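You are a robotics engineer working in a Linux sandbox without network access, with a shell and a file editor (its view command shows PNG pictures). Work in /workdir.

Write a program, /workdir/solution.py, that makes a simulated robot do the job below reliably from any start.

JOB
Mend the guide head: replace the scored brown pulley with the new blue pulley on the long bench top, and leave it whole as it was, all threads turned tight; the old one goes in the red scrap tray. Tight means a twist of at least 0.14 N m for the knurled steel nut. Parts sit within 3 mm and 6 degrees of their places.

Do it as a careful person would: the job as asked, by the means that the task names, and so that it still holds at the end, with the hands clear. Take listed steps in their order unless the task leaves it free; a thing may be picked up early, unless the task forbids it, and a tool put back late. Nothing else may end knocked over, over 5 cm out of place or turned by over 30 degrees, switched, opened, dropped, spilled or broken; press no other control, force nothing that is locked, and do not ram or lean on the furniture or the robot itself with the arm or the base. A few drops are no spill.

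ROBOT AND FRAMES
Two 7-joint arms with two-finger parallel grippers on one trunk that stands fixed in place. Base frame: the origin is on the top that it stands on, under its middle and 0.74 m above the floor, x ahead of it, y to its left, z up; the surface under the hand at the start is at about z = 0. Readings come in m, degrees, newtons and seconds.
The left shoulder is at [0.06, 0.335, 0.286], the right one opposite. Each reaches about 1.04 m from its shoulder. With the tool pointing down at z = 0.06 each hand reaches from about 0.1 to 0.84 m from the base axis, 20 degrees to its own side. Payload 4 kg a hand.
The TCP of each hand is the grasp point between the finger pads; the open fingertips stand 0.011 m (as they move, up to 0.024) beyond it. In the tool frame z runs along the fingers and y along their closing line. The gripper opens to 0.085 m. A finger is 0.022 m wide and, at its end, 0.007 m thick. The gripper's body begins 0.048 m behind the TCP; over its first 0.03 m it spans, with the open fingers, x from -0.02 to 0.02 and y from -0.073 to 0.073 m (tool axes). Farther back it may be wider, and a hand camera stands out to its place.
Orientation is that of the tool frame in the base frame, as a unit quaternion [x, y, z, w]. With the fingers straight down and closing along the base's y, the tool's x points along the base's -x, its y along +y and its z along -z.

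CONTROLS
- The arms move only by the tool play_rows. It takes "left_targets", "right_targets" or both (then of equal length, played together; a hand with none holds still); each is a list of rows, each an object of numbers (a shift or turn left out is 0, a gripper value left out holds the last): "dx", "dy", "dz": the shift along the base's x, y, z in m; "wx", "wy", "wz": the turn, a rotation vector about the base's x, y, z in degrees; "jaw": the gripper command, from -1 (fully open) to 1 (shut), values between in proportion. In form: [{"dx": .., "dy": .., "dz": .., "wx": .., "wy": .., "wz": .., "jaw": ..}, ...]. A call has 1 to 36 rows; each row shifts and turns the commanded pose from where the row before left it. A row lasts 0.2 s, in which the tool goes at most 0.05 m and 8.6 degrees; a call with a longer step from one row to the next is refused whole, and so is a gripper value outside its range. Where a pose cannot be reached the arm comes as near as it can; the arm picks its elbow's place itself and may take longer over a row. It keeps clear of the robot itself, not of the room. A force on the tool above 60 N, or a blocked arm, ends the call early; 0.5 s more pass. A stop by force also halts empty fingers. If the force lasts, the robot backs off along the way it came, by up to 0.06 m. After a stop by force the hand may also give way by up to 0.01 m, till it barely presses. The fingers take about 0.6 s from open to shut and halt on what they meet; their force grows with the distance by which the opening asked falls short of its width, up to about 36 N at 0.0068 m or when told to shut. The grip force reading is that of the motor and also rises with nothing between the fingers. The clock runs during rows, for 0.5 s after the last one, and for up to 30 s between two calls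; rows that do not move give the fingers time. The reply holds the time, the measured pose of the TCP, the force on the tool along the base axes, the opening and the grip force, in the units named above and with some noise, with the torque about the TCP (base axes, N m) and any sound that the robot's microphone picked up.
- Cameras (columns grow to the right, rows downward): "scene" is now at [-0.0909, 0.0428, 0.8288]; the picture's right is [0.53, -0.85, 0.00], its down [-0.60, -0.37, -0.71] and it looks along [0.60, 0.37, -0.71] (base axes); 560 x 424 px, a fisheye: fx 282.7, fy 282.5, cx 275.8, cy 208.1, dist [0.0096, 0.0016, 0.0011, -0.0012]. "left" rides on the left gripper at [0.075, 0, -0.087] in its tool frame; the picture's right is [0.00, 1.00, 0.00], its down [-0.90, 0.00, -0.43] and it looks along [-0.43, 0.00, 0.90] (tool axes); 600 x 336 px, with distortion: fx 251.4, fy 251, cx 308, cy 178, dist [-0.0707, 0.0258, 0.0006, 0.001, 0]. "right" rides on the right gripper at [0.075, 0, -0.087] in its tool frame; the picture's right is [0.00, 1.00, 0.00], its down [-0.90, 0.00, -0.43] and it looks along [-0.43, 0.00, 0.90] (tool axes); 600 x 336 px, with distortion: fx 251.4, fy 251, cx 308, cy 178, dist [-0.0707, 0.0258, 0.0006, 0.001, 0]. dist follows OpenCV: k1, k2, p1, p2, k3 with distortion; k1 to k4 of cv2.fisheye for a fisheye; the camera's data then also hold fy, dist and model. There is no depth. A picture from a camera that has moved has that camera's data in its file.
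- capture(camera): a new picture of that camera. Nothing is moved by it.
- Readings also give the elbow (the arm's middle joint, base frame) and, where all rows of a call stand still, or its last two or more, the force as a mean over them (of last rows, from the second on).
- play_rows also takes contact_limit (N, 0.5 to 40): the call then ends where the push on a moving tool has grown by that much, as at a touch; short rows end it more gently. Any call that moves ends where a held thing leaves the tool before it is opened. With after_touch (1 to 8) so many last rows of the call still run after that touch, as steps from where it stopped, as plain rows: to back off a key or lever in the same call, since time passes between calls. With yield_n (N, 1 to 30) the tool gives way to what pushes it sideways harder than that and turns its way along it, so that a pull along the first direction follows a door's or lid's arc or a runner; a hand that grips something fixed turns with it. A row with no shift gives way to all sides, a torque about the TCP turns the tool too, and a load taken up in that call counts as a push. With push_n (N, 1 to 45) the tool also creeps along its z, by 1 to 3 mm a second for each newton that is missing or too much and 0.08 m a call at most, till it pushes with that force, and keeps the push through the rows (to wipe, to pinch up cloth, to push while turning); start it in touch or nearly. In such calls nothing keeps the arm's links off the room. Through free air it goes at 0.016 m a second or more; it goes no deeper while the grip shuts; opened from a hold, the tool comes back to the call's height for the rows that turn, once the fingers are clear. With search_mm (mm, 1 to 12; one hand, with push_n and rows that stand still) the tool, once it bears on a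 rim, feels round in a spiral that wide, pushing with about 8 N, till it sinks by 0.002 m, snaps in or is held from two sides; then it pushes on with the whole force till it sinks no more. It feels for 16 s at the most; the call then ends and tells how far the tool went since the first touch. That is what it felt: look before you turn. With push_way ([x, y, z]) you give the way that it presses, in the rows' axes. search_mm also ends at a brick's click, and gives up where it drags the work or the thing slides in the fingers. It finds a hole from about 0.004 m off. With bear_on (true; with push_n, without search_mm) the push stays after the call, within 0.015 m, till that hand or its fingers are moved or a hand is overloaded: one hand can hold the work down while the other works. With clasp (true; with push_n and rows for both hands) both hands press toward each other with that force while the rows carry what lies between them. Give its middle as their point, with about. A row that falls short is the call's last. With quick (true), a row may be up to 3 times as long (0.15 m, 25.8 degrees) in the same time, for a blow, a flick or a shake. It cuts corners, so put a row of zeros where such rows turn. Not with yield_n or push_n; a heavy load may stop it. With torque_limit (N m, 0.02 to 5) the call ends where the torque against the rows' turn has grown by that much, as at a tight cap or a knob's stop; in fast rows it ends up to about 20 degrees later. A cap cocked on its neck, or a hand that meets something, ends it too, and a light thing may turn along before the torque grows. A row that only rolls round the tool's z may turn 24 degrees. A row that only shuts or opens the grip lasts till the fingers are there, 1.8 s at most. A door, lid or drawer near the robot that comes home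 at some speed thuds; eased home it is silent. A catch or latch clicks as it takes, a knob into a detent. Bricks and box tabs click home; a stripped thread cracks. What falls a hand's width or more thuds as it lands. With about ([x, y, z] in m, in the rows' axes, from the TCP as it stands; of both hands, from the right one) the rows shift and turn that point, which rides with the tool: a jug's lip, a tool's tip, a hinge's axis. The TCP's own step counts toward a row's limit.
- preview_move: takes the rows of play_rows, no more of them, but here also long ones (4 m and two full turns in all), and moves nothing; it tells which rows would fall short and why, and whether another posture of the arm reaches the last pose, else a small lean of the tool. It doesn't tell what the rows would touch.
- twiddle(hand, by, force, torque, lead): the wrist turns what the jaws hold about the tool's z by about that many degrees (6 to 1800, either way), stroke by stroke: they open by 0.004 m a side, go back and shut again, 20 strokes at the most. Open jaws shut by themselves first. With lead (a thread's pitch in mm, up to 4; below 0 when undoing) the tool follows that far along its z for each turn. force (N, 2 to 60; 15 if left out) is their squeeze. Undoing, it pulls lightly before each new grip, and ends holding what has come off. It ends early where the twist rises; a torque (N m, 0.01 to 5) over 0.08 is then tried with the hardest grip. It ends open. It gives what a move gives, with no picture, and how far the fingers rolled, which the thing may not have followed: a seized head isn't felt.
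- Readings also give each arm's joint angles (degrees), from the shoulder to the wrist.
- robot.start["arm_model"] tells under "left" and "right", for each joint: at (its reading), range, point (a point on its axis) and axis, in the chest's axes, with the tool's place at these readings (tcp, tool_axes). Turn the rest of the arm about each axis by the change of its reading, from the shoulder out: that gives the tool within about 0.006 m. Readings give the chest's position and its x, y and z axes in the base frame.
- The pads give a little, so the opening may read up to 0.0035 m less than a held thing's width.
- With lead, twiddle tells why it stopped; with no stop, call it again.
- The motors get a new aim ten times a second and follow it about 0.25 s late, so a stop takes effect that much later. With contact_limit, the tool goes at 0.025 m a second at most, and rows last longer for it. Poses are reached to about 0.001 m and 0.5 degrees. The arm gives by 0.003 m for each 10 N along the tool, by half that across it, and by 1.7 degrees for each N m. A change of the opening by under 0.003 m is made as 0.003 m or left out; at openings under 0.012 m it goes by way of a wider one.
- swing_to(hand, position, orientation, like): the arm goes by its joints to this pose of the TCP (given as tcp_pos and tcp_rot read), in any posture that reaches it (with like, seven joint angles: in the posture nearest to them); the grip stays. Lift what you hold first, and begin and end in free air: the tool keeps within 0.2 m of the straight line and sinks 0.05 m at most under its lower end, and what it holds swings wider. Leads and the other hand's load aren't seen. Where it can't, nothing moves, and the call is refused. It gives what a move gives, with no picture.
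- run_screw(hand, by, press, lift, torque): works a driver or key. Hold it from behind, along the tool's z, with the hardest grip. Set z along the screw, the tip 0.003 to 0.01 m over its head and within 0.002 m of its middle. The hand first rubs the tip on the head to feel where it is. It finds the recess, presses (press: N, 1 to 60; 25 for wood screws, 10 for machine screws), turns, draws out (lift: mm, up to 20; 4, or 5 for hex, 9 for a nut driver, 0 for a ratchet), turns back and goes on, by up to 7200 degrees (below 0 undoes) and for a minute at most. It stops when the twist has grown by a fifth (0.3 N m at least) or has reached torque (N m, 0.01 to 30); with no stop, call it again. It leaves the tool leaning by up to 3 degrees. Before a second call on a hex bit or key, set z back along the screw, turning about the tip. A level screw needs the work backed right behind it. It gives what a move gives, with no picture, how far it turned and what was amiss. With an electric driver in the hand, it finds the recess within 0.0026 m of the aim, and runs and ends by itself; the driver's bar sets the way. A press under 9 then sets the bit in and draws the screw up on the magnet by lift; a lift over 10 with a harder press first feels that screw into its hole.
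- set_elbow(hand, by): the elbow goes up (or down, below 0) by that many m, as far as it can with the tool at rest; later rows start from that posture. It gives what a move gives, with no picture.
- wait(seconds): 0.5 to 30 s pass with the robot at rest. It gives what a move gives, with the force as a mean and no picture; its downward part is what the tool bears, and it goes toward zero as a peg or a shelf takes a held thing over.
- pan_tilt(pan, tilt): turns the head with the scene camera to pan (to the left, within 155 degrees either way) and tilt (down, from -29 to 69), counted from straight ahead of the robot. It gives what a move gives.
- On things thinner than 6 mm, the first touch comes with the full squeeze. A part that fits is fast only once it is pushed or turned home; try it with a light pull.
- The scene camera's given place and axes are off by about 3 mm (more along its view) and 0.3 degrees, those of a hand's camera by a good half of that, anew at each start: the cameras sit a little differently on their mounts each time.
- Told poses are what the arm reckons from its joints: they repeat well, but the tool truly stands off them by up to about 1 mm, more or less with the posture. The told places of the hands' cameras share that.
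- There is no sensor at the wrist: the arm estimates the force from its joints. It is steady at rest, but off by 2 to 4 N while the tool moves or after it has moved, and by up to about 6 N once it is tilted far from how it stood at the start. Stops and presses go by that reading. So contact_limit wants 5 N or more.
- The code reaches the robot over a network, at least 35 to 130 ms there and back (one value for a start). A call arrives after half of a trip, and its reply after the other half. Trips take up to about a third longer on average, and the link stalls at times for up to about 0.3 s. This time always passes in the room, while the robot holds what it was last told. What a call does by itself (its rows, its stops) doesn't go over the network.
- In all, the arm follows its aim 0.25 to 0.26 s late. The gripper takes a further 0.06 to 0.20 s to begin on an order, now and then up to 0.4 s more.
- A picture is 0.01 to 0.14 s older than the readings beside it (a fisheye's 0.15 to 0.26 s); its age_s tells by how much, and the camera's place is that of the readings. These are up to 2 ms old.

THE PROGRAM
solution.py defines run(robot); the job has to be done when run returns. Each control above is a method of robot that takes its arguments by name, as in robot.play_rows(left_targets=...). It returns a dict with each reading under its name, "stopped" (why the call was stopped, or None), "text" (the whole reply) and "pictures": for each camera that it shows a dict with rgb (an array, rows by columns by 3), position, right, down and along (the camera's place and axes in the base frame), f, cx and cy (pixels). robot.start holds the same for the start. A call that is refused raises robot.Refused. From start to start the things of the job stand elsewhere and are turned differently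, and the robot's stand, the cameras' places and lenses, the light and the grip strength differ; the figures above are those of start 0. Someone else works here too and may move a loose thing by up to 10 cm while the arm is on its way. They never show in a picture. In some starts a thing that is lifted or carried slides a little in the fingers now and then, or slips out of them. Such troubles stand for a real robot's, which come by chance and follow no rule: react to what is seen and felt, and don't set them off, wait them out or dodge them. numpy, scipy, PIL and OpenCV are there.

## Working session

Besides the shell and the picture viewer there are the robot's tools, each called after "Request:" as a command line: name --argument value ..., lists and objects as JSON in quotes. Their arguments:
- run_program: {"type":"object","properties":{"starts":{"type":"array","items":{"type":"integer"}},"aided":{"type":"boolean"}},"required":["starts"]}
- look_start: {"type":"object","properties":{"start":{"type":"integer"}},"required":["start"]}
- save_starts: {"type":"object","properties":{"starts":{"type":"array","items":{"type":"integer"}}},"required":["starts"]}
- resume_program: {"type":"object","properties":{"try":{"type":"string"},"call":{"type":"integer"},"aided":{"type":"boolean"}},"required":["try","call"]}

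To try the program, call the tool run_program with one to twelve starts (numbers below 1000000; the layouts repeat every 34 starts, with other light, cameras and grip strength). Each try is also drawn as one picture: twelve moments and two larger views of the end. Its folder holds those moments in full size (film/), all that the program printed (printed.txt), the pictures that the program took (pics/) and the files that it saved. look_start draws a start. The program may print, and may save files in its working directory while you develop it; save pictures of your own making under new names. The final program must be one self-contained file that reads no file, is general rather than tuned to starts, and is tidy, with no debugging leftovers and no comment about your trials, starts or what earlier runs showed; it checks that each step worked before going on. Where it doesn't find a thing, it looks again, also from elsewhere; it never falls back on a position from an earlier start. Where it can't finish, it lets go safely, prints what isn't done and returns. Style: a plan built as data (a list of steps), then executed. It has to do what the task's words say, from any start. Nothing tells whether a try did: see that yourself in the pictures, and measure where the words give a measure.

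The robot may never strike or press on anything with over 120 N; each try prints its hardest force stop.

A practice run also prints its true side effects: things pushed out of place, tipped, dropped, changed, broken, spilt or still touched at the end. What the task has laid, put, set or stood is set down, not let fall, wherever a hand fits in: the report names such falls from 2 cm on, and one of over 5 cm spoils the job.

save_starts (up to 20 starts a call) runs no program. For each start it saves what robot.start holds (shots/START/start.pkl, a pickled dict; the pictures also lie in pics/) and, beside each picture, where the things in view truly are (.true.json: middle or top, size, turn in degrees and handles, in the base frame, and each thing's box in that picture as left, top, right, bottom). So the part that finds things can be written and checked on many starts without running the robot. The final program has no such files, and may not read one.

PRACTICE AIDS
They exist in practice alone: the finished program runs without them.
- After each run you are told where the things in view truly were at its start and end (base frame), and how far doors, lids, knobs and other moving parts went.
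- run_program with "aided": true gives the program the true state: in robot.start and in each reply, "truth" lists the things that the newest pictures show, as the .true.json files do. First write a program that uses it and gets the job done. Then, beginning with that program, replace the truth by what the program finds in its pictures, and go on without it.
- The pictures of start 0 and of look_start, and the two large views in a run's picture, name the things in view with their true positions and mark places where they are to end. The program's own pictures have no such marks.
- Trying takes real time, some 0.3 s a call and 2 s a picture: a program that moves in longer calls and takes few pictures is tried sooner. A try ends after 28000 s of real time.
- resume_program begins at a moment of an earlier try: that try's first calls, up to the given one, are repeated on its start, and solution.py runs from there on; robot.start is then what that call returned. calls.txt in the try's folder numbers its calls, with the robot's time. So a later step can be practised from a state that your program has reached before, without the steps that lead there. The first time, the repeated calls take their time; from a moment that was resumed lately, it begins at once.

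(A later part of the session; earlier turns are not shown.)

```bash
cd /workdir; cat src/c_view.py src/c_sight.py
```

```text
# ------------------------------------------------------------------------------- pictures

class View:
    """A picture from the hand camera, with its edges and the means to project into it."""

    def __init__(self, picture, opening, mount):
        self.picture, self.mount, self.colours = picture, mount, {}
        self.colour = cv2.GaussianBlur(picture['rgb'].astype(np.float32), (0, 0), 0.8)
        light = cv2.GaussianBlur(self.colour.mean(axis=2), (0, 0), 3)[..., None] + 25
        gx, gy = (cv2.Sobel(self.colour, -1, *d) / (8 * light) for d in ((1, 0), (0, 1)))
        self.edges = np.dstack([(a * b).mean(axis=2) for a, b in ((gx, gx), (gx, gy), (gy, gy))])
        self.free = np.zeros(light.shape[:2], np.float32)
        self.free[3:-3, 3:-3] = 1
        self.mask_fingers(opening)

    def mask_fingers(self, opening):
        """Strike out the pixels that show the gripper itself."""
        skin = hand_points(opening)
        skin = skin[(skin[:, 0] < 0.03) & (skin[:, 2] > -0.06) & (np.abs(skin[:, 1]) >= opening / 2)]
        lens_axes = np.array([[0, 1, 0], np.cross(GAZE, [0, 1, 0]), GAZE])
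        for side in (-1, 1):
            blank(self.free, self.through_lens((skin[skin[:, 1] * side > 0] - LENS) @ lens_axes.T), 6)

    @property
    def camera(self):
        """Place and axes of the camera, corrected by what is known of its mount."""
        told = np.array([self.picture[axis] for axis in ('right', 'down', 'along')], float)
        turn = Rotation.from_rotvec(self.mount[3:], degrees=True).as_matrix()
        return np.array(self.picture['position']) + self.mount[:3] @ told, turn @ told

    def through_lens(self, seen):
        p = self.picture
        k1, k2, p1, p2, k3 = p['dist']
        depth = np.maximum(seen[..., 2], 0.005)
        x, y = seen[..., 0] / depth, seen[..., 1] / depth
        r2 = np.minimum(x * x + y * y, 2.5)
        scale = 1 + r2 * (k1 + r2 * (k2 + r2 * k3))
        x, y = (x * scale + 2 * p1 * x * y + p2 * (r2 + 2 * x * x),
                y * scale + 2 * p2 * x * y + p1 * (r2 + 2 * y * y))
        return np.stack([p['f'] * x + p['cx'], p['fy'] * y + p['cy']], axis=-1)

    def pixels(self, points):
        place, axes = self.camera
        return self.through_lens((points - place) @ axes.T)

    def rays(self, pixels):
        p = self.picture
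        matrix = np.array([[p['f'], 0, p['cx']], [0, p['fy'], p['cy']], [0, 0, 1]])
        flat = cv2.undistortPoints(pixels.reshape(-1, 1, 2), matrix, np.array(p['dist'], float))
        return unit(np.column_stack([flat[:, 0], np.ones(len(flat))]) @ self.camera[1])

    def sees(self, points, solids):
        """Which of the points are in the picture with none of the solids before them."""
        seen = sample(self.free, self.pixels(points)) > 0.9
        toward = unit(self.camera[0] - points[seen])[:, None]
        steps = np.r_[0.0015, 0.004:0.1:0.007, 0.11:0.26:0.03][:, None]
        if seen.any():
            line_of_sight = points[seen][:, None] + steps * toward
            seen[seen] = distances(solids, line_of_sight, 0.0).min(axis=1) > -0.0004
        return seen

    def edge_strength(self, pixels, normals):
        """How strong the edges are that run across these normals."""
        xx, xy, yy = np.moveaxis(sample(self.edges, pixels), -1, 0)
        nx, ny = normals[..., 0], normals[..., 1]
        across = np.maximum(xx * nx * nx + 2 * xy * nx * ny + yy * ny * ny, 0)
        return np.maximum(np.sqrt(across) - np.sqrt(np.maximum(xx + yy - across, 0)), 0)

    def likeness(self, colour):
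        """For each pixel, from 0 to 1, how much it looks like that colour."""
        if colour not in self.colours:
            tone = np.log(self.colour + 12)
            shown = tone[self.free > 0]
            vividness = np.ptp(shown, axis=1)
            grey = np.median(shown[vividness <= max(0.35, np.quantile(vividness, 0.2))], axis=0)
            red, green, blue = np.moveaxis(tone - grey, -1, 0)
            value = {'blue': blue - red - 0.25,
                     'yellow': green - blue - np.maximum(red - green - 0.3, 0) * 2 - 0.2,
                     'brown': np.minimum(green - blue, 2 * (red - green)) - 0.15,
                     'red': red - np.maximum(green, blue) - 0.25,
                     'black': np.minimum(-1.6 * green - 0.4, 1 - 5 * np.abs(blue - red - 0.07)),
                     'steel': 8 * np.sqrt(self.edges[..., 0] + self.edges[..., 2]) - 0.05
                     - np.maximum(np.abs(blue - red) - 0.15, 0) * 2}[colour]
            self.colours[colour] = np.clip(value / 0.4, 0, 1).astype(np.float32)
        return self.colours[colour]


def blank(image, pixels, margin):
    """Clear the patch of an image that these pixels span."""
    hull = cv2.convexHull(np.clip(np.round(pixels), -5000, 5000).astype(np.int32))
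    cv2.fillConvexPoly(image, hull, 0)
    cv2.polylines(image, [hull], True, 0, 2 * margin)


def sample(image, pixels):
    flat = pixels.reshape(-1, 2).astype(np.float32)
    padded = np.vstack([flat, np.zeros((1024 - len(flat) % 1024, 2), np.float32)])
    values = cv2.remap(image, padded.reshape(-1, 1024, 2), None, cv2.INTER_LINEAR)
    return values.reshape(len(padded), -1)[:len(flat)].reshape(pixels.shape[:-1] + image.shape[2:])


class Drawing:
    """The lines of a thing that can show in a picture, as points in its own frame.

    Each point has the direction of its line and the normals of the two faces that meet
    there. A crease shows if either faces the camera, a round wall where only one does.
    """

    def __init__(self, parts, tops_only):
        self.solids, rows = [], []
        for kind, centre in parts:
            spacing, black = 0.0025 if kind.length < 0.03 else 0.005, kind.colour == 'black'
            tiers = [tier.moved(centre, np.eye(3)) for tier in kind.tiers]
            self.solids += tiers
            for tier in tiers:
                for point, normal in zip(*tier.outline(spacing)):
                    run, rise = np.cross(UP, normal), UP * (tier.height - kind.bevel)
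                    rows.append((point + rise, run, UP, normal, not black))
                    if black or not tops_only:
                        rows.append((point, run, -UP, normal, not black))
                    if not (kind.oblong or tops_only):
                        half = run * spacing / tier.width
                        rows += [(point + rise * share, UP, normal - half, normal + half, False)
                                 for share in (0.2, 0.5, 0.8)]
                    if kind.knurled and tier is tiers[0] and not tops_only:
                        rows += [(point + rise * share, UP, 0.2 * normal, 0.2 * normal, True)
                                 for share in (0.3, 0.7)]
            for face, circles in ((UP, kind.upper), (-UP, kind.lower)):
                for offset, diameter in () if black else circles:
                    middle = centre + face * (kind.height / 2 - kind.bevel) + [offset, 0, 0]
                    circle = disc(middle, diameter, 0)
                    rows += [(point, np.cross(UP, normal), face, face, True)
                             for point, normal in zip(*circle.outline(0.0018))]
        self.points, self.runs, self.first, self.second, self.crease = map(np.array, zip(*rows))

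    def showing(self, view, centre, axes):
        """Which points the thing itself lets the camera see."""
        toward = unit((view.camera[0] - centre) @ axes - self.points)
        first, second = (self.first * toward).sum(axis=1), (self.second * toward).sum(axis=1)
        shows = np.where(self.crease, np.maximum(first, second) > 0.1, first * second < 0)
        if len(self.solids) > 1:
            steps = np.r_[0.0015, 0.004:0.08:0.005][:, None]
            line_of_sight = self.points[shows][:, None] + steps * toward[shows][:, None]
            shows[shows] = distances(self.solids, line_of_sight, 0.0).min(axis=1) > -0.0004
        return shows

    def lines(self, view, centre, axes, others=None):
        """The points that show, in its own frame, and their lines' normals in the picture."""
        shows = self.showing(view, centre, axes)
        if others is not None:
            shows[shows] = view.sees(centre + self.points[shows] @ axes.T, others)
        placed = centre + self.points[shows] @ axes.T
        run = view.pixels(placed + 0.001 * self.runs[shows] @ axes.T) - view.pixels(placed)
        return self.points[shows], unit(run[:, ::-1] * [1, -1])

    def match(self, views, centres, axes, others=None):
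        """For each centre, the summed evidence of the pictures' edges for this drawing."""
        total = np.zeros(len(centres))
        for view in views:
            points, normals = self.lines(view, centres.mean(axis=0), axes, others)
            pixels = view.pixels(centres[:, None] + points @ axes.T)
            strength = view.edge_strength(pixels, normals)
            total += (sample(view.free, pixels) * (strength / (strength + 0.02) - 0.4)).sum(axis=1)
        return total


@lru_cache(maxsize=None)
def drawing_of(kind, tops_only=False):
    return Drawing([(kind, np.zeros(3))], tops_only)


def nearest_edges(view, pixels, normals, reach):
    """The edge pixel that is met along each normal, and how far it can be trusted."""
    steps = np.arange(-reach, reach + 0.1, 0.5)
    strength = view.edge_strength(pixels[:, None] + steps[:, None] * normals[:, None], normals[:, None])
    peaks = np.zeros_like(strength)
    before, middle, after = strength[:, :-2], strength[:, 1:-1], strength[:, 2:]
    peaks[:, 1:-1] = middle * ((middle >= before) & (middle > after))
    best = np.clip((peaks * np.exp(-(steps / reach) ** 2)).argmax(axis=1), 1, len(steps) - 2)
    rows = np.arange(len(best))
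    a, b, c = (strength[rows, best + k] for k in (-1, 0, 1))
    offset = steps[best] + 0.5 * np.clip((a - c) / (2 * (a - 2 * b + c) - 1e-9), -0.5, 0.5)
    return pixels + offset[:, None] * normals, peaks[rows, best] / (peaks[rows, best] + 0.04)


def fit(drawing, views, place, start, spread, others=(), reaches=(3, 2, 2), slides=None):
    """Adjust the numbers that `place` turns into a centre and axes till the drawing lies
    on the pictures' edges. Returns them and the share of its points that found an edge."""
    numbers = np.array(start, float)
    for reach in reaches:
        centre, axes = place(numbers)
        found = []
        for view, slide in zip(views, slides or [0] * len(views)):
            points, normals = drawing.lines(view, centre, axes, others)
            pixels = view.pixels(centre + points @ axes.T) + slide
            found.append((view, points, normals, *nearest_edges(view, pixels, normals, reach)))
        slides = None

        def misses(numbers):
            centre, axes = place(numbers)
            return np.concatenate(
                [((view.pixels(centre + points @ axes.T) - edge) * normals).sum(axis=1) * trust
                 for view, points, normals, edge, trust in found] + [(numbers - start) / spread])

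        numbers = least_squares(misses, numbers, loss='soft_l1', f_scale=0.3, x_scale=spread,
                                max_nfev=12).x
    trust = np.concatenate([item[-1] for item in found])
    good = (trust > 0.25) & (np.abs(misses(numbers)[:len(trust)]) < trust)
    return numbers, good.sum() / max(len(trust), 20)


# ------------------------------------------------------------------------- finding things

# How freely a part is shifted and turned to fit the pictures.
LEVEL = (0.005, 0.005, 1e-6, 1e-3, 1e-3, 5)
RESTING = (0.005, 0.005, 0.0005, 1e-3, 1e-3, 5)
PROPPED = (0.003, 0.003, 0.002, 5, 5, 5)
OVERLAP = 0.0045        # how far two things may seem to reach into each other


def ground_grid(middle, radius, step):
    span = np.arange(-radius, radius + step / 2, step)
    return level(middle) + np.dstack([*np.meshgrid(span, span), np.zeros((len(span),) * 2)])


def offsets(radius, step, heights=(0.0,)):
    span = np.arange(-radius, radius + step / 2, step)
    return np.array(list(product(span, span, heights)))


def candidates(views, kind, middle, radius, heights, solids=(), known=()):
    """Places where the views agree on a patch like this kind of part, the likeliest first."""
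    grid, found = ground_grid(middle, radius + 2 * kind.width, 0.003), []
    maps = [view.likeness(kind.colour) * view.free for view in views]
    for (view, likeness), solid in product(zip(views, maps), known):
        blank(likeness, view.pixels(solid.rims(0.006)), 2)
    for z in heights:
        votes = [sample(likeness, view.pixels(grid + z * UP)) for view, likeness in zip(views, maps)]
        votes = np.array([blur(vote, kind.width / 0.009) - blur(vote, kind.width / 0.003) for vote in votes])
        votes = np.sqrt(np.maximum(votes, 0))
        total = votes.sum(axis=0)
        peaks = (total == cv2.dilate(total, np.ones((5, 5)))) & (total > 0.2)
        points = grid[peaks] + z * UP
        room, away = distances(solids, points, 0.06), np.linalg.norm(grid[peaks] - level(middle), axis=1)
        shown = np.array([view.sees(points, solids) for view in views])
        worth = (votes[:, peaks] * shown).sum(axis=0) / (shown.sum(axis=0) + 1)
        borne = (room < kind.height + 0.002) | (z == heights[0])
        kept = borne & (worth > 0.08) & (away < radius)
        found += zip((worth / (1 + 2 * (away / radius) ** 2))[kept], points[kept])
    places = []
    for _, point in sorted(found, key=lambda item: -item[0]):
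        if all(apart(point, other) > 0.018 for other in places):
            places.append(point)
    return places


def blur(image, sigma):
    return cv2.GaussianBlur(image, (0, 0), sigma, borderType=cv2.BORDER_CONSTANT)


def head_drawing():
    model = Bench()
    model.put_head(np.zeros(3), 0.0)
    return Drawing([(replace(part.kind, upper=(), lower=()), part.centre)
                    for part in model.those('fitted') if part.kind is not SPACER], True)


def find_head(views, middle):
    """The centre and yaw of the head, known by its brown pulley and what lies round that; or None."""
    drawing, tries = head_drawing(), []
    for pulley in candidates(views, SCORED, middle, 0.4, [SCORED.seat + SCORED.height])[:6]:
        centres = level(pulley) + offsets(0.01, 0.002)
        for yaw in range(0, 180, 3):
            evidence = drawing.match(views, centres, about_z(yaw))
            tries.append((evidence.max(), [*centres[evidence.argmax(), :2], yaw]))
    if not tries:
        return None
    best, share = fit(drawing, views, lambda n: (level(n), about_z(n[2])),
                      max(tries, key=lambda item: item[0])[1], np.array([0.01, 0.01, 5]))
    outward = bearing(level(best) - SHOULDER)
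    return (level(best), outward + wrap(best[2] - outward, 180)) if share > 0.5 else None


def measure_head(views, centre, yaw, mount):
    """Fit the head's place and the camera's mount together; the mount is changed in place."""
    def place(numbers):
        mount[:] = numbers[3:]
        return level(numbers), about_z(numbers[2])

    drawing, slides, shifts = head_drawing(), [], offsets(14, 1)[:, None, :2]
    for view in views:
        points, normals = drawing.lines(view, centre, about_z(yaw), [])
        strength = view.edge_strength(view.pixels(centre + points @ about_z(yaw).T) + shifts, normals)
        slides.append(shifts[(strength / (strength + 0.04)).sum(axis=1).argmax()])
    spread = np.array([0.01, 0.01, 2, 0.002, 0.002, 0.003, 0.2, 0.2, 0.2])
    numbers, share = fit(drawing, views, place, [*centre[:2], yaw, 0, 0, 0, 0, 0, 0], spread,
                         reaches=(5, 3, 2, 2), slides=slides)
    return (place(numbers)[0], numbers[2]) if share > 0.5 else None


def stereo_points(first, second):
    """Points in space from corners that are followed between two views."""
    a, b = (view.colour.mean(axis=2).astype(np.uint8) for view in (first, second))
    corners = cv2.goodFeaturesToTrack(a, 900, 0.01, 4, mask=first.free.astype(np.uint8))
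    ray = first.rays(corners)
    guess = second.pixels(first.camera[0] + ray * (0.1 - first.camera[0][2]) / ray[:, 2:])
    moved = cv2.calcOpticalFlowPyrLK(
        a, b, corners, np.ascontiguousarray(guess[:, None], np.float32),
        winSize=(13, 13), maxLevel=2, flags=cv2.OPTFLOW_USE_INITIAL_FLOW)[0]
    other, base = second.rays(moved), second.camera[0] - first.camera[0]
    normal = np.cross(ray, other)
    depth = (np.cross(base, other) * normal).sum(axis=1) / ((normal * normal).sum(axis=1) + 1e-12)
    points = first.camera[0] + ray * depth[:, None]
    miss = np.linalg.norm(second.pixels(points) - moved[:, 0], axis=1)
    return points[(miss < 0.8) & (sample(second.free, moved[:, 0]) > 0.9)]


def find_leaflet(pairs, centre):
    """A wedge that surely holds the leaflet, from the print on its leaning face; or None."""
    points = np.vstack([stereo_points(*pair) for pair in pairs]) - centre
    points = points[(points[:, 2] > 0.02) & (points[:, 2] < LEAFLET_SIZE[2])
                    & (np.hypot(points[:, 0], points[:, 1]) < 0.6)]
    inside = np.zeros(len(points), bool)
    for yaw in range(0, 360, 2):
        foot = points @ about_z(yaw)[:, 1] - LEAFLET_SLOPE * points[:, 2]
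        near = (np.abs(foot[:, None] - foot) < 0.004) & (foot[:, None] > 0)
        if near.any() and near.sum(axis=1).max() > inside.sum():
            inside, best = near[near.sum(axis=1).argmax()], yaw
    if inside.sum() < 25:
        return None
    face = points[inside]
    best, foot = least_squares(
        lambda n: face @ about_z(n[0])[:, 1] - LEAFLET_SLOPE * face[:, 2] - n[1],
        [best, 0.1], loss='soft_l1', f_scale=0.002).x
    along = np.sort(face @ about_z(best)[:, 0])
    along = max(np.split(along, np.flatnonzero(np.diff(along) > 0.1) + 1), key=len)
    length, depth, height = LEAFLET_SIZE
    middle = centre + about_z(best) @ [(along[1] + along[-2]) / 2, foot + depth / 2, 0]
    length = max(2 * length - (along[-2] - along[1]), length + 0.04)
    return Solid(middle, length, depth, height, about_z(best), slope=LEAFLET_SLOPE)


def find_tray(views, middle):
    """The red tray, or None."""
    grid, (length, width, height) = ground_grid(middle, 0.45, 0.003), TRAY_SIZE
    votes = np.zeros(grid.shape[:2], np.float32)
    for view in views:
        red, ends = view.likeness('red'), [view.pixels(grid + z * UP) for z in (0.005, height)]
        shown = np.minimum(*(sample(view.free, end) for end in ends))
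        votes += shown * (2 * np.minimum(*(sample(red, end) for end in ends)) - 1)
    best = (0.25, None)
    for yaw in range(0, 180, 3):
        shape = Solid(np.zeros(3), length, width, 1.0, about_z(yaw), 0.01)
        inside = shape.distance(ground_grid(np.zeros(3), 0.09, 0.003) + UP / 2) < 0
        fullness = cv2.filter2D(np.clip(votes, -1, 1), -1, inside / np.float32(inside.sum()))
        if fullness.max() > best[0]:
            foot = grid[fullness > fullness.max() - 0.01].mean(axis=0)
            best = (fullness.max(), Solid(foot, length, width, height, about_z(yaw)))
    return best[1]


def attitudes(kind, anyhow):
    """Ways a part may lie: as it rests on a flat top, or tilted anyhow."""
    if kind.oblong:
        tilts, rolls = ((0, 12, -12, 24, -24), (0, 30, -30, 60, -60, 90)) if anyhow else ((0,), (0, 90))
        return [Rotation.from_euler('ZYX', angles, degrees=True).as_matrix()
                for angles in product(range(0, 180, 6 if anyhow else 3), tilts, rolls)]
    tilts = range(0, 181, 18) if anyhow else (0, 90, 180) + ((49,) if kind.collar else ())
    return [about_z(yaw) @ about_y(tilt) for tilt in tilts if tilt <= 90 or not kind.reversible
            for yaw in np.linspace(0, 360, int(20 * np.sin(np.radians(tilt))) + 1, endpoint=False)]


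@dataclass(frozen=True, eq=False)
class Reading:
    """One way to read some views as a part."""
    centre: np.ndarray
    axes: np.ndarray
    share: float            # of its lines that lie on edges
    fill: float             # how much of it has the right colour
    evidence: float
    credible: bool


def fill_of(kind, views, centres, axes):
    """For each centre, how much of the part would have its colour. Steel takes any."""
    if kind.colour == 'steel':
        return np.ones(len(centres))
    pixels = [view.pixels(centres[:, None] + kind.core @ axes.T) for view in views]
    shown = np.hstack([sample(view.free, at) for view, at in zip(views, pixels)])
    like = np.hstack([sample(view.likeness(kind.colour), at) for view, at in zip(views, pixels)])
    return (shown * like).sum(axis=1) / (shown.sum(axis=1) + 1)


def read_as(kind, centre, axes, views, solids, freedom, tops_only=False):
    """Read the views as a part that lies about like this.

    `freedom` tells how far it may shift along the base's axes and turn about them.
    """
    def place(numbers):
        return numbers[:3], Rotation.from_rotvec(numbers[3:], degrees=True).as_matrix() @ axes

    drawing = drawing_of(kind, tops_only)
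    numbers, share = fit(drawing, views, place, [*centre, 0, 0, 0], np.array(freedom), solids)
    centre, axes = place(numbers)
    return Reading(centre, axes, share, fill_of(kind, views, centre[None], axes)[0],
                   drawing.match(views, centre[None], axes, solids)[0],
                   share > (0.45 if kind.knurled and not tops_only else 0.52))


def read_again(part, view, solids, radius):
    """Read a view as a part that has at most slid a little from where it was."""
    kind, upright = part.kind, part.tilt < 1
    drawing, centres = drawing_of(kind, upright), part.centre + offsets(radius, 0.0007)
    turns = (0,) if upright and not kind.oblong else (0, -2, 2, -4, 4)
    tries = [(drawing.match([view], centres, about_z(turn) @ part.axes, solids), turn) for turn in turns]
    evidence, turn = max(tries, key=lambda item: item[0].max())
    return read_as(kind, centres[evidence.argmax()], about_z(turn) @ part.axes, [view], solids, LEVEL, upright)


def rough_readings(kind, views, near, solids, anyhow):
    """The centre and axes of the best place for each attitude, the best first."""
    drawing, options, tries = drawing_of(kind), [], []
    reach, step = (0.006, 0.003) if kind.oblong else (0.25 * kind.width + 0.006, 0.002)
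    shifts = offsets(reach, step, np.arange(-0.012, 0.007, 0.003) if anyhow else [0])
    slides = np.arange(-0.075, 0.076, 0.005) if kind.oblong else np.zeros(1)
    for axes in attitudes(kind, anyhow):
        middle = near if anyhow else level(near, kind.extent(axes, -UP))
        centres = (middle + shifts + slides[:, None, None] * axes[:, 0]).reshape(-1, 3)
        if fill_of(kind, views, middle + slides[:, None] * axes[:, 0], axes).max() > 0.2:
            options.append((fill_of(kind, views, centres, axes), centres, axes))
    enough = (0.75 if kind.oblong else 0.5) * max((fills.max() for fills, _, _ in options), default=0)
    for fills, centres, axes in options:
        if fills.max() >= enough:
            centres = centres[fills >= enough]
            evidence = drawing.match(views, centres, axes, solids)
            tries.append((evidence.max(), centres[evidence.argmax()], axes))
    return [item[1:] for item in sorted(tries, key=lambda item: -item[0])]


def identify(part, views, near, bench):
    """The part as the views show it near that place, borne by something; or None."""
    kind, solids = part.kind, bench.everything()
    resting = rough_readings(kind, views, near, solids, False)[:6]
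    if apart(near, bench.seat_of(part)) < kind.length:
        resting.append((bench.rest_of(part), bench.axes))
    while distances(bench.fixed(), near) < kind.height / 2 and near[2] < 0.1:
        near = near + 0.003 * UP
    propped = rough_readings(kind, views, near, solids, True)[:8]
    rated = []
    for way, freedom in [*product(resting, [RESTING]), *product(propped, [PROPPED])]:
        reading = read_as(kind, *way, views, solids, freedom)
        placed = replace(part, centre=reading.centre, axes=reading.axes)
        if (reading.credible and reading.fill > 0.25 and reading.evidence > 20
                and placed.gap_to(solids) < 0.005 and placed.gap_to(bench.fixed()) > -OVERLAP):
            weight = 1.0 if freedom is RESTING else 0.85 if placed.gap_to(standing(solids)) < 0.005 else 0.5
            rated.append((reading.evidence * reading.share * reading.fill * weight, placed))
    return max(rated, key=lambda item: item[0], default=(0, None))[1]
```

```bash
cd /workdir; cat src/d_hand.py src/e_eyes.py
```

```text
# ------------------------------------------------------------------- moving and handling

HOVER = 0.07            # how far above a grip the hand waits and looks
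PLAY = 0.014            # how much wider than a part the fingers open
DRAG = 0.04             # how far a part is drawn out of a tight place
YAWS = np.arange(-345.0, 30.0, 15.0)
LEANS = range(-45, 51, 5)
TOPPLE = 20             # how far from level a part may be set down and still settle as meant
NUDGES = np.array([reach * about_z(angle)[:, 0]
                   for reach in (0.003, 0.006, 0.011) for angle in range(0, 360, 45)])


@dataclass(frozen=True, eq=False)
class Grip:
    pose: Pose
    width: float            # of the part between the fingers
    rest: float             # the lean at which to set the part down again
    tilt: float             # how far from upright it will then be
    plain: bool = True      # whether it holds an upright part squarely by its middle


def grip_on(part, yaw, lean):
    """The grip that closes on a part's middle, with the fingertips just off its support."""
    kind, closing = part.kind, about_z(yaw)[:, 1]
    width = kind.extent(part.axes, closing) + kind.extent(part.axes, -closing)
    toe = kind.toe if part.tilt < 1 else 0.002
    depth = min(kind.extent(part.axes, -UP) - toe, 0.012)
    tip, slant = fingertip(width), np.radians(lean)
    height = tip * np.cos(slant) + 0.011 * abs(np.sin(slant)) - depth
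    pose = Pose(part.centre + about_z(yaw) @ [(tip - 0.007) * np.sin(slant), 0, height], yaw, lean)
    ahead, aside, up = part.axes[:, 2] @ about_z(yaw)
    upright = lean - np.degrees(np.arctan2(ahead, up))
    rests = [(abs(wrap(turn, 180 if kind.reversible else 360)), abs(upright + turn), upright + turn)
             for turn in range(-180, 181, 180 if kind.oblong else 90)
             if LEANS[0] - TOPPLE <= upright + turn <= LEANS[-1] and abs(aside) < (0.7 if kind.oblong else 0.1)]
    tilt, _, rest = min(rests, default=(200, 0, lean))
    return Grip(pose, width, rest, tilt, part.tilt < 1)


class Hand:
    """The left hand with what it holds: plans its way among the known things."""

    def __init__(self, arm, bench):
        self.arm, self.bench = arm, bench
        self.part, self.grip = None, None
        self.hold = None        # the held part's centre and axes in the tool frame
        self.mishaps = []       # poses that did not work out

    def load_at(self, pose):
        """Centre and axes of the held part in this pose of the tool."""
        return pose.at + pose.axes @ self.hold[0], pose.axes @ self.hold[1]

    def pose_for(self, centre, yaw, short=0):
        """The pose that brings the held part to `centre`, the right way up or `short` of that."""
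        pose = Pose(centre, yaw, max(self.grip.rest - short * np.sign(self.grip.rest), LEANS[0]))
        return pose.shifted(-pose.axes @ self.hold[0])

    def load_points(self, pose):
        centre, axes = self.load_at(pose)
        return centre + self.part.kind.skin @ axes.T

    # -- room and routes

    def room(self, poses, opening, solids):
        """The least clearance of the hand and its load in these poses."""
        skin = hand_points(round(opening, 3))
        points = [pose.at + skin @ pose.axes.T for pose in poses]
        points += [self.load_points(pose) for pose in poses if self.part]
        return distances(solids, np.vstack(points), 0.02).min()

    def qualms(self, pose):
        """What it costs that poses like this one have not worked out before."""
        return sum(6.0 for other in self.mishaps if np.linalg.norm(other.at - pose.at) < 0.02
                   and abs(other.yaw - pose.yaw) < 25 and abs(other.lean - pose.lean) < 12)

    def hazard(self, pose, opening, solids):
        """What the tightness of going down into this pose costs; None if it cannot be done."""
        way = [pose.raised(up) for up in (0, 0.02, 0.045, HOVER)]
        if not (way[0].in_reach() and way[-1].in_reach()):
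            return None
        skin = hand_points(round(opening, 3))
        points = np.vstack([step.at + skin @ step.axes.T for step in way])
        margins = np.tile(np.where(skin[:, 2] > -0.02, 0.0005, 0.003), len(way))
        gaps = distances(solids, points, 0.02) - margins
        if gaps.min() < 0:
            return None
        cost, near = self.qualms(pose) + pose.strain, gaps < 0.011
        if near.any():
            nudged = distances(solids, points[near] + NUDGES[:, None], 0.02)
            cost += 12 * (nudged < margins[near]).any(axis=1).mean()
        return cost

    def route(self, goal, opening):
        """A low, clear way to the goal, or None."""
        start, solids = self.arm.pose, self.bench.everything()
        given = min(self.room([pose], opening, solids) for pose in (start, goal))
        least = min(0.005, given)
        if not goal.in_reach(170):
            return None

        @lru_cache(maxsize=None)
        def legs(lift, bulge, hang):
            height = max(start.at[2], goal.at[2], min(start.at[2], goal.at[2]) + lift)
            a, b = (replace(pose, at=level(pose.at, height)) for pose in (start, goal))
            across = (between(a, a.hanging) + between(a.hanging, b.hanging, bulge)
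                      + between(b.hanging, b)) if hang else between(a, b, bulge)
            return line(start, a, 0.03), across, line(b, goal, 0.03)

        def tightness(detour):
            up, across, down = legs(*detour)
            if not all(pose.in_reach(170) for pose in across[2:-1]):
                return None
            room = self.room(up + down, opening, solids)
            if room > least - 0.001:
                fine = [step for pair in zip(up[-1:] + across, across) for step in line(*pair, 0.016)]
                room = self.room(fine, opening, solids)
            return 30 * max(0.011 - room, 0) if room > least - 0.001 else None

        def clear(pose):
            return pose.in_reach(170) and self.room([pose], opening, solids) > min(0.012, given) - 0.001

        leaning = max(abs(start.lean), abs(goal.lean)) > 3
        detours = product((0, 0.03, 0.06, 0.1, 0.16, 0.23, 0.3), (0, 0.04, -0.04, 0.09),
                          (False, True) if leaning else (False,))
        options = [(d[0] + abs(d[1]) / 2 + 0.04 * d[2], d) for d in detours]
        ways = (sum(legs(*detour), []) for detour in best_first(options, tightness))
        ways = chain(islice(ways, 6), islice(roundabout_ways(start, goal, clear), 2))
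        return next(filter(self.arm.can_follow, ways), None)

    def go(self, goal, opening=None):
        """Go to the goal if there is a way to it, and tell whether there was."""
        self.arm.raise_elbow()
        if self.arm.tangled and not self.part:
            self.arm.move(self.arm.pose.raised(max(0.33 - self.arm.at[2], 0.0)), 0.02)
            self.arm.swing_home()
        way = self.route(goal, self.arm.opening if opening is None else opening)
        if way is None:
            return False
        stopped = self.arm.play(way, opening)
        self.check_hold()
        if stopped or np.linalg.norm(self.arm.at - goal.at) > 0.005:
            self.mishaps += [goal, goal.raised(-HOVER)]
            self.arm.resume()
            raise Trouble(f'the arm did not get through ({stopped})')
        self.arm.settle()
        self.arm.raise_elbow()
        return True

    def approach(self, poses, above):
        """Go above the first of the poses that there is a way to, and return that pose."""
        for pose in islice(poses, 8):
            if self.go(pose.raised(above)):
                return pose
        raise Trouble('there is no clear way for the arm')

    def reach_for(self, part, grips):
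        """Hover, with the fingers open, over the first of the grips that there is a way to."""
        for grip in islice(grips, 8):
            if self.go(grip.pose.raised(HOVER), grip.width + PLAY):
                return grip
        if part.state == 'loose':
            self.drag(part)
        raise Trouble(f'there is no room to take the {part.name}')

    # -- taking hold

    def grips(self, part, leans=LEANS, ceiling=np.inf):
        """The ways to take a part that there is room for, the best first.

        Grips that hold it upright at one of the given leans are preferred.
        """
        kind, liked = part.kind, self.bench.yaw - 180
        square = bearing(part.axes[:, 0 if kind.oblong else 2]) + np.arange(-540, 181, 90)
        yaws = YAWS if part.tilt < 1 or part.tilt > 179 else np.r_[square, YAWS[::2]]
        shifts = [(0, 0)] + [(ahead, up) for ahead in (0, 1, -1) for up in (0, 0.003, 0.006)
                             if (ahead or up) and up < kind.extent(part.axes, -UP) - 0.002]
        options = []
        for yaw, slant in product(square[::2] if kind.oblong else yaws, LEANS):
            if not Pose(part.centre, yaw, slant).in_reach(160):
                continue
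            grip = grip_on(part, yaw, slant)
            if kind.oblong and grip.tilt > 0:
                continue
            cost = ((abs(slant) + abs(grip.rest) + max(LEANS[0] - grip.rest, 0)) / 10 + grip.tilt / 6
                    + abs(yaw - liked) / 200 + 8 * (grip.plain and slant not in leans))
            options += [(cost + (10 + 3 * abs(ahead) + 800 * up if ahead or up else 0), (grip, ahead, up))
                        for ahead, up in shifts]

        def shifted(grip, ahead, up):
            shift = about_z(grip.pose.yaw) @ [ahead * (0.03 if kind.oblong else 0.006), 0, up]
            return replace(grip, pose=grip.pose.shifted(shift), plain=grip.plain and not shift.any())

        solids = self.bench.everything(part)
        ranked = best_first([option for option in options if option[0] < ceiling],
                            lambda way: self.hazard(shifted(*way).pose, way[0].width + PLAY, solids))
        return (shifted(*way) for way in ranked)

    def drag(self, part):
        """Draw a part that cannot be gripped toward free room, with the fingertips on its top."""
        arm, solids = self.arm, self.bench.everything(part)
        around = standing(solids)
        skin = part.centre + part.kind.skin @ part.axes.T
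        top, options = skin[skin[:, 2] > skin[:, 2].max() - 0.002].mean(axis=0), []
        for angle in range(0, 360, 20):
            way = about_z(angle)[:, 0]
            gaps = [replace(part, centre=part.centre + far * way + 0.003 * UP).gap_to(around)
                    for far in np.linspace(0, DRAG, 5)]
            cost = 200 * (min(gaps[0], 0.003) - min(gaps) - gaps[-1])
            cost += 2 * part.kind.oblong * abs(way @ part.axes[:, 0])
            for yaw, lean in product(YAWS[::2], (0, 15, -15, 30, -30, 45)):
                pose = Pose(top, yaw, lean)
                pose = pose.shifted(-pose.axes @ [-0.011 * np.sign(lean), 0, fingertip(0)])
                options.append((cost + abs(lean) / 15, (pose, DRAG * way)))

        def hazards(option):
            costs = [self.hazard(option[0].shifted(shift), 0.0, solids) for shift in (0, option[1])]
            return None if None in costs else sum(costs)

        for pose, shift in islice(best_first(options, hazards), 8):
            if self.go(pose.raised(0.03), 0.0):
                if arm.move(pose.raised(-0.006), 0.003, contact_limit=5):
                    arm.move(arm.pose.raised(-0.002))
                    arm.move(arm.pose.shifted(shift), 0.004, contact_limit=15)
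                arm.move(arm.pose.raised(HOVER))
                self.mishaps.append(pose)
                part.centre = part.centre + shift
                break
        part.state = 'lost'

    def close_on(self, part, grip):
        """Go down on a part and shut the fingers on it."""
        self.arm.move(grip.pose.raised(0.04))
        touched = self.arm.move(grip.pose, 0.005, contact_limit=8)
        if touched and self.arm.at[2] > grip.pose.at[2] + 0.003:
            failure = 'met something above'
        elif self.arm.set_jaws(0.0) < 0.005:
            failure = 'did not find'
        elif grip.plain and abs(self.arm.opening - grip.width + 0.0005) > 0.003:
            failure = 'did not close squarely on'
        else:
            return
        self.mishaps.append(grip.pose)
        part.state = 'lost' if part.state == 'loose' else part.state
        raise Trouble(f'the fingers {failure} the {part.name}')

    def take_up(self, part, grip):
        """Count the part as held in this grip, and lift it straight up till it is clear."""
        pose, righted = self.arm.pose, Pose(np.zeros(3), 0.0, grip.rest).axes.T
        self.part, self.grip, part.state = part, grip, 'held'
        self.hold = ((part.centre - pose.at) @ pose.axes * [1, 0, 1],
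                     righted if grip.tilt == 0 else pose.axes.T @ part.axes)
        self.lift_clear()

    def lift_clear(self):
        points, solids = self.load_points(self.arm.pose), self.bench.everything()
        rises = max(0.04 - points[:, 2].min(), 0.0) + np.arange(0, 0.1, 0.005)
        rise = next((up for up in rises if distances(solids, points + up * UP).min() > 0.011), rises[-1])
        stopped = self.arm.move(self.arm.pose.raised(rise), 0.008)
        self.check_hold()
        if stopped:
            part = self.part
            self.let_go('lost')
            raise Trouble(f'the {part.name} is stuck')

    def check_hold(self):
        """Notice a part that has left the fingers."""
        if self.part and (self.arm.opening < 0.005 or 'left the tool' in (self.arm.reply['stopped'] or '')):
            part, self.part = self.part, None
            part.state, part.centre = 'lost', self.load_at(self.arm.pose)[0]
            raise Trouble(f'the {part.name} slipped out of the fingers')

    # -- setting down

    def lower_to(self, pose, limit):
        """Lower the held part till it bears; returns how far above the pose that was, or None."""
        touched = self.arm.move(pose.raised(-0.006), 0.003, contact_limit=limit)
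        self.check_hold()
        return self.arm.at[2] - pose.at[2] if touched else None

    def let_go(self, state):
        """Open the fingers and rise off the part."""
        self.part.centre, self.part.axes = self.load_at(self.arm.pose)
        self.part.state, self.part = state, None
        self.withdraw()

    def withdraw(self):
        pose = self.arm.pose
        opening = self.arm.opening + PLAY * (self.arm.read('gripper_force') > 10)
        self.arm.play(line(pose, pose.raised(HOVER), 0.015), opening)
        self.arm.settle()

    def parking_poses(self):
        """Poses that stand the held part on free bench, where it can be taken up again."""
        bench, part, grip = self.bench, self.part, self.grip
        solids = bench.everything()
        around = standing(solids)
        others = bench.solids_of(bench.those('loose'))
        options = []
        for yaw, short in product(YAWS, (0, TOPPLE / 2, TOPPLE) if abs(grip.rest) > 25 else (0,)):
            pose = self.pose_for(np.zeros(3), yaw, short)
            tips = pose.at + hand_points(round(grip.width + PLAY, 3)) @ pose.axes.T
            pose = pose.raised(-min(self.load_points(pose)[:, 2].min(), tips[:, 2].min()))
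            for along, across in product(np.arange(-0.3, 0.31, 0.02), np.arange(-0.16, 0.17, 0.02)):
                spot = bench.on_head(along, across)
                cost = 10 * apart(spot, bench.centre) + 5 * apart(spot, self.arm.at) + short / 10
                options.append((cost + abs(yaw - bench.yaw + 180) / 400, pose.shifted(spot)))

        def crowding(pose):
            if not pose.in_reach(spare=0.01) or any(apart(pose.at, bad.at) < 0.04 for bad in self.mishaps):
                return None
            points = self.load_points(pose)
            if distances(around, points).min() < 0.03 or distances(others, points).min() < 0.045:
                return None
            cost = self.hazard(pose.raised(0.003), grip.width + PLAY, solids)
            if cost is None or grip.tilt == 0:
                upright = replace(pose.raised(0.003), lean=0.0)
                again = self.hazard(upright, grip.width + PLAY, solids)
                return cost + again if None not in (cost, again) and upright.in_reach(135, 0.01) else None
            centre, axes = self.load_at(pose)[0], self.load_at(replace(pose, lean=grip.rest))[1]
            parked = replace(part, centre=level(centre, part.kind.extent(axes, -UP)), axes=axes)
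            return cost if next(self.grips(parked, ceiling=12 + 15 * (parked.tilt > 135)), None) else None

        return best_first(options, crowding)

    def park(self):
        """Set the held part down on the bench. Unless it was held squarely it has to be found anew."""
        part, grip = self.part, self.grip
        pose = self.approach(self.parking_poses(), 0.04)
        self.arm.move(pose.raised(0.015), 0.01, contact_limit=8)
        self.check_hold()
        above = self.lower_to(pose, 5)
        if above is None or above > 0.008:
            self.mishaps.append(pose)
            raise Trouble(f'the {part.name} found no bare bench to stand on')
        self.let_go('loose' if grip.plain else 'lost')
        part.centre, part.axes = level(part.centre, part.kind.height / 2), about_z(bearing(part.axes[:, 0]))


# -------------------------------------------------------------------------------- looking

SEARCH_SPOTS = ((0.36, 0.38), (0.28, 0.22), (0.3, 0.56), (0.5, 0.5))
ROUND_THE_HEAD = ((0, 0), (-0.22, -0.08), (0.22, 0), (0, 0.16), (-0.25, 0.15))


def camera_over(spot, height, yaw, lean):
    pose = Pose(level(spot, height), yaw, lean)
    return pose.shifted(-pose.axes @ LENS)


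class Eyes:
    """Takes the hand camera where it is needed and keeps the bench's record true."""

    def __init__(self, robot, hand):
        self.robot, self.hand, self.bench = robot, hand, hand.bench
        self.mount = np.zeros(6)    # how the camera sits off its told place and axes

    def look(self):
        picture = self.robot.capture(camera='left')['pictures']['left']
        view = View(picture, round(self.hand.arm.opening, 3), self.mount)
        if self.hand.part:
            blank(view.free, view.pixels(self.hand.load_points(self.hand.arm.pose)), 6)
        return view

    def look_from(self, poses):
        hand = self.hand
        return [self.look() for pose in poses if not hand.qualms(pose) and hand.go(pose, FULL_OPENING)]

    def look_round(self, target, distance, count):
        """Views of a place from several sides."""
        solids, views, taken = self.bench.everything(), [], []
        poses = []
        for yaw, lean in product(YAWS[::2], (15, 0, 30, -15, -30, -40)):
            axes = Pose(target, yaw, lean).axes
            pose = Pose(target - axes @ (LENS + distance * GAZE), yaw, lean)
            sight = target + np.linspace(0.025, distance, 12)[:, None] * -(axes @ GAZE)
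            if pose.in_reach() and self.hand.room([pose], FULL_OPENING, solids) > 0.01:
                hidden = distances(solids, sight).min() < 0.002
                poses.append((abs(lean - 5) / 30 + 2 * hidden + pose.strain, pose))
        for _ in range(min(len(poses), count + 5)):
            if len(views) == count:
                break

            def cost(option):
                pose = option[1]
                alike = max(((pose.axes @ GAZE) @ gaze for gaze in taken), default=0.0)
                return option[0] + 12 * max(alike - 0.8, 0) + abs(pose.yaw - self.hand.arm.pose.yaw) / 500

            best = min(poses, key=cost)
            poses.remove(best)
            for view in self.look_from(best[1:]):
                views.append(view)
                taken.append(best[1].axes @ GAZE)
        return views

    # -- the things that stand on the bench

    def survey_head(self):
        """Find the head from high above; returns the views that showed it."""
        for spot, turn in product(SEARCH_SPOTS, (-70, -160)):
            yaw = bearing(level(spot) - SHOULDER) + turn
            back = 0.06 * about_z(yaw + 105)[:, 0]
            views = self.look_from([camera_over(level(spot) - shift, 0.5, yaw, 15) for shift in (0, back)])
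            found = find_head(views, level(spot)) if views else None
            if found:
                self.bench.put_head(*found)
                return views
        raise Trouble('the guide head is not to be seen')

    def survey_leaflet(self):
        """Look to both sides of the head for the leaflet; returns the pairs of views."""
        bench, pairs = self.bench, []
        for lean, turn in product((-15, 0), (-90, -270)):
            views = self.look_from([camera_over(bench.on_head(along), 0.48, bench.yaw + turn, lean)
                                    for along in (-0.03, 0.03)])
            pairs += [views] if len(views) == 2 else []
            bench.leaflet = find_leaflet(pairs, bench.centre) if pairs else None
            if bench.leaflet:
                break
        return pairs

    def calibrate(self):
        """Measure the head and the camera's mount from close by."""
        bench, views = self.bench, []
        for along, height, turn, lean in ((0.01, 0.15, -90, 0), (0.01, 0.15, -135, 15),
                                          (AXLE_GAP, 0.148, -180, 0), (0.01, 0.17, -245, 0),
                                          (0.01, 0.17, -180, 0), (-AXLE_GAP, 0.148, -180, 0)):
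            views += self.look_from([Pose(bench.on_head(along, 0, height), bench.yaw + turn, lean)])
        found = measure_head(views, bench.centre, bench.yaw, self.mount) if len(views) > 3 else None
        if not found:
            self.mount[:] = 0
            raise Trouble('the guide head could not be measured')
        bench.put_head(*found)

    def search_tray(self, views):
        bench = self.bench
        for along, across in ROUND_THE_HEAD:
            bench.tray = find_tray(views, bench.centre)
            if bench.tray:
                return
            views = self.look_round(bench.on_head(1.5 * along, across), 0.45, 2)
        raise Trouble('the scrap tray is not to be seen')

    # -- the parts

    def check(self, part, radius=0.006):
        """Measure a part from where the hand is; tells whether it is about where it was."""
        reading = read_again(part, self.look(), self.bench.everything(part), radius)
        if reading.credible:
            part.centre, part.axes = reading.centre, reading.axes
        return reading.credible

    def likely_places(self, kind, views, middle, radius):
        """Where a lost part may be: first on the open bench, then among the other things."""
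        bench = self.bench
        solids, parts = bench.everything(), bench.those('fitted', 'loose', 'scrapped')
        heights = kind.height * 0.8 + np.arange(0, 0.09, 0.012)
        alike = bench.solids_of(part for part in parts if part.kind.colour == kind.colour)
        return (candidates(views, kind, middle, radius, heights[:1], solids,
                           bench.frame() + bench.solids_of(parts)),
                candidates(views, kind, middle, radius, heights, solids, alike))

    def examine(self, part, place):
        """Look closely at a place; tells whether the part lies there, and notes how."""
        bench, kind = self.bench, part.kind
        views = self.look_round(place, 0.22 if kind.oblong else 0.18, 3)
        if len(views) < 2:
            return False
        twins = bench.solids_of(other for other in bench.those('loose') if other.kind.colour == kind.colour)
        for near in self.likely_places(kind, views, place, 0.02 + kind.length / 2)[1][:3]:
            found = identify(part, views, near, bench)
            if found and found.gap_to(twins) > -OVERLAP:
                for shoved in bench.those('loose'):
                    shoved.state = 'loose' if found.gap_to(shoved.solids) > -OVERLAP else 'lost'
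                part.state, part.centre, part.axes = 'loose', found.centre, found.axes
                if kind.reversible and part.tilt > 90:
                    part.axes = part.axes * [1, -1, -1]
                return True
        return False

    def search(self, part, views=None):
        """Find a lost part, and how it lies."""
        bench, seen = self.bench, []
        spots = [bench.on_head(*spot) for spot in ROUND_THE_HEAD]
        for spot in spots if part.centre is None else [level(part.centre)] + spots:
            views = views or self.look_round(spot, 0.38, 3)
            if not views:
                continue
            fresh = [[place for place in places if all(apart(place, old) > 0.015 for old in seen)]
                     for places in self.likely_places(part.kind, views, spot, 0.45)]
            for place in fresh[0][:1] + fresh[1][:2] + fresh[0][1:3]:
                if all(apart(place, old) > 0.015 for old in seen):
                    seen.append(place)
                    if self.examine(part, place):
                        return
            views = None
        raise Trouble(f'the {part.name} is not to be seen')
```

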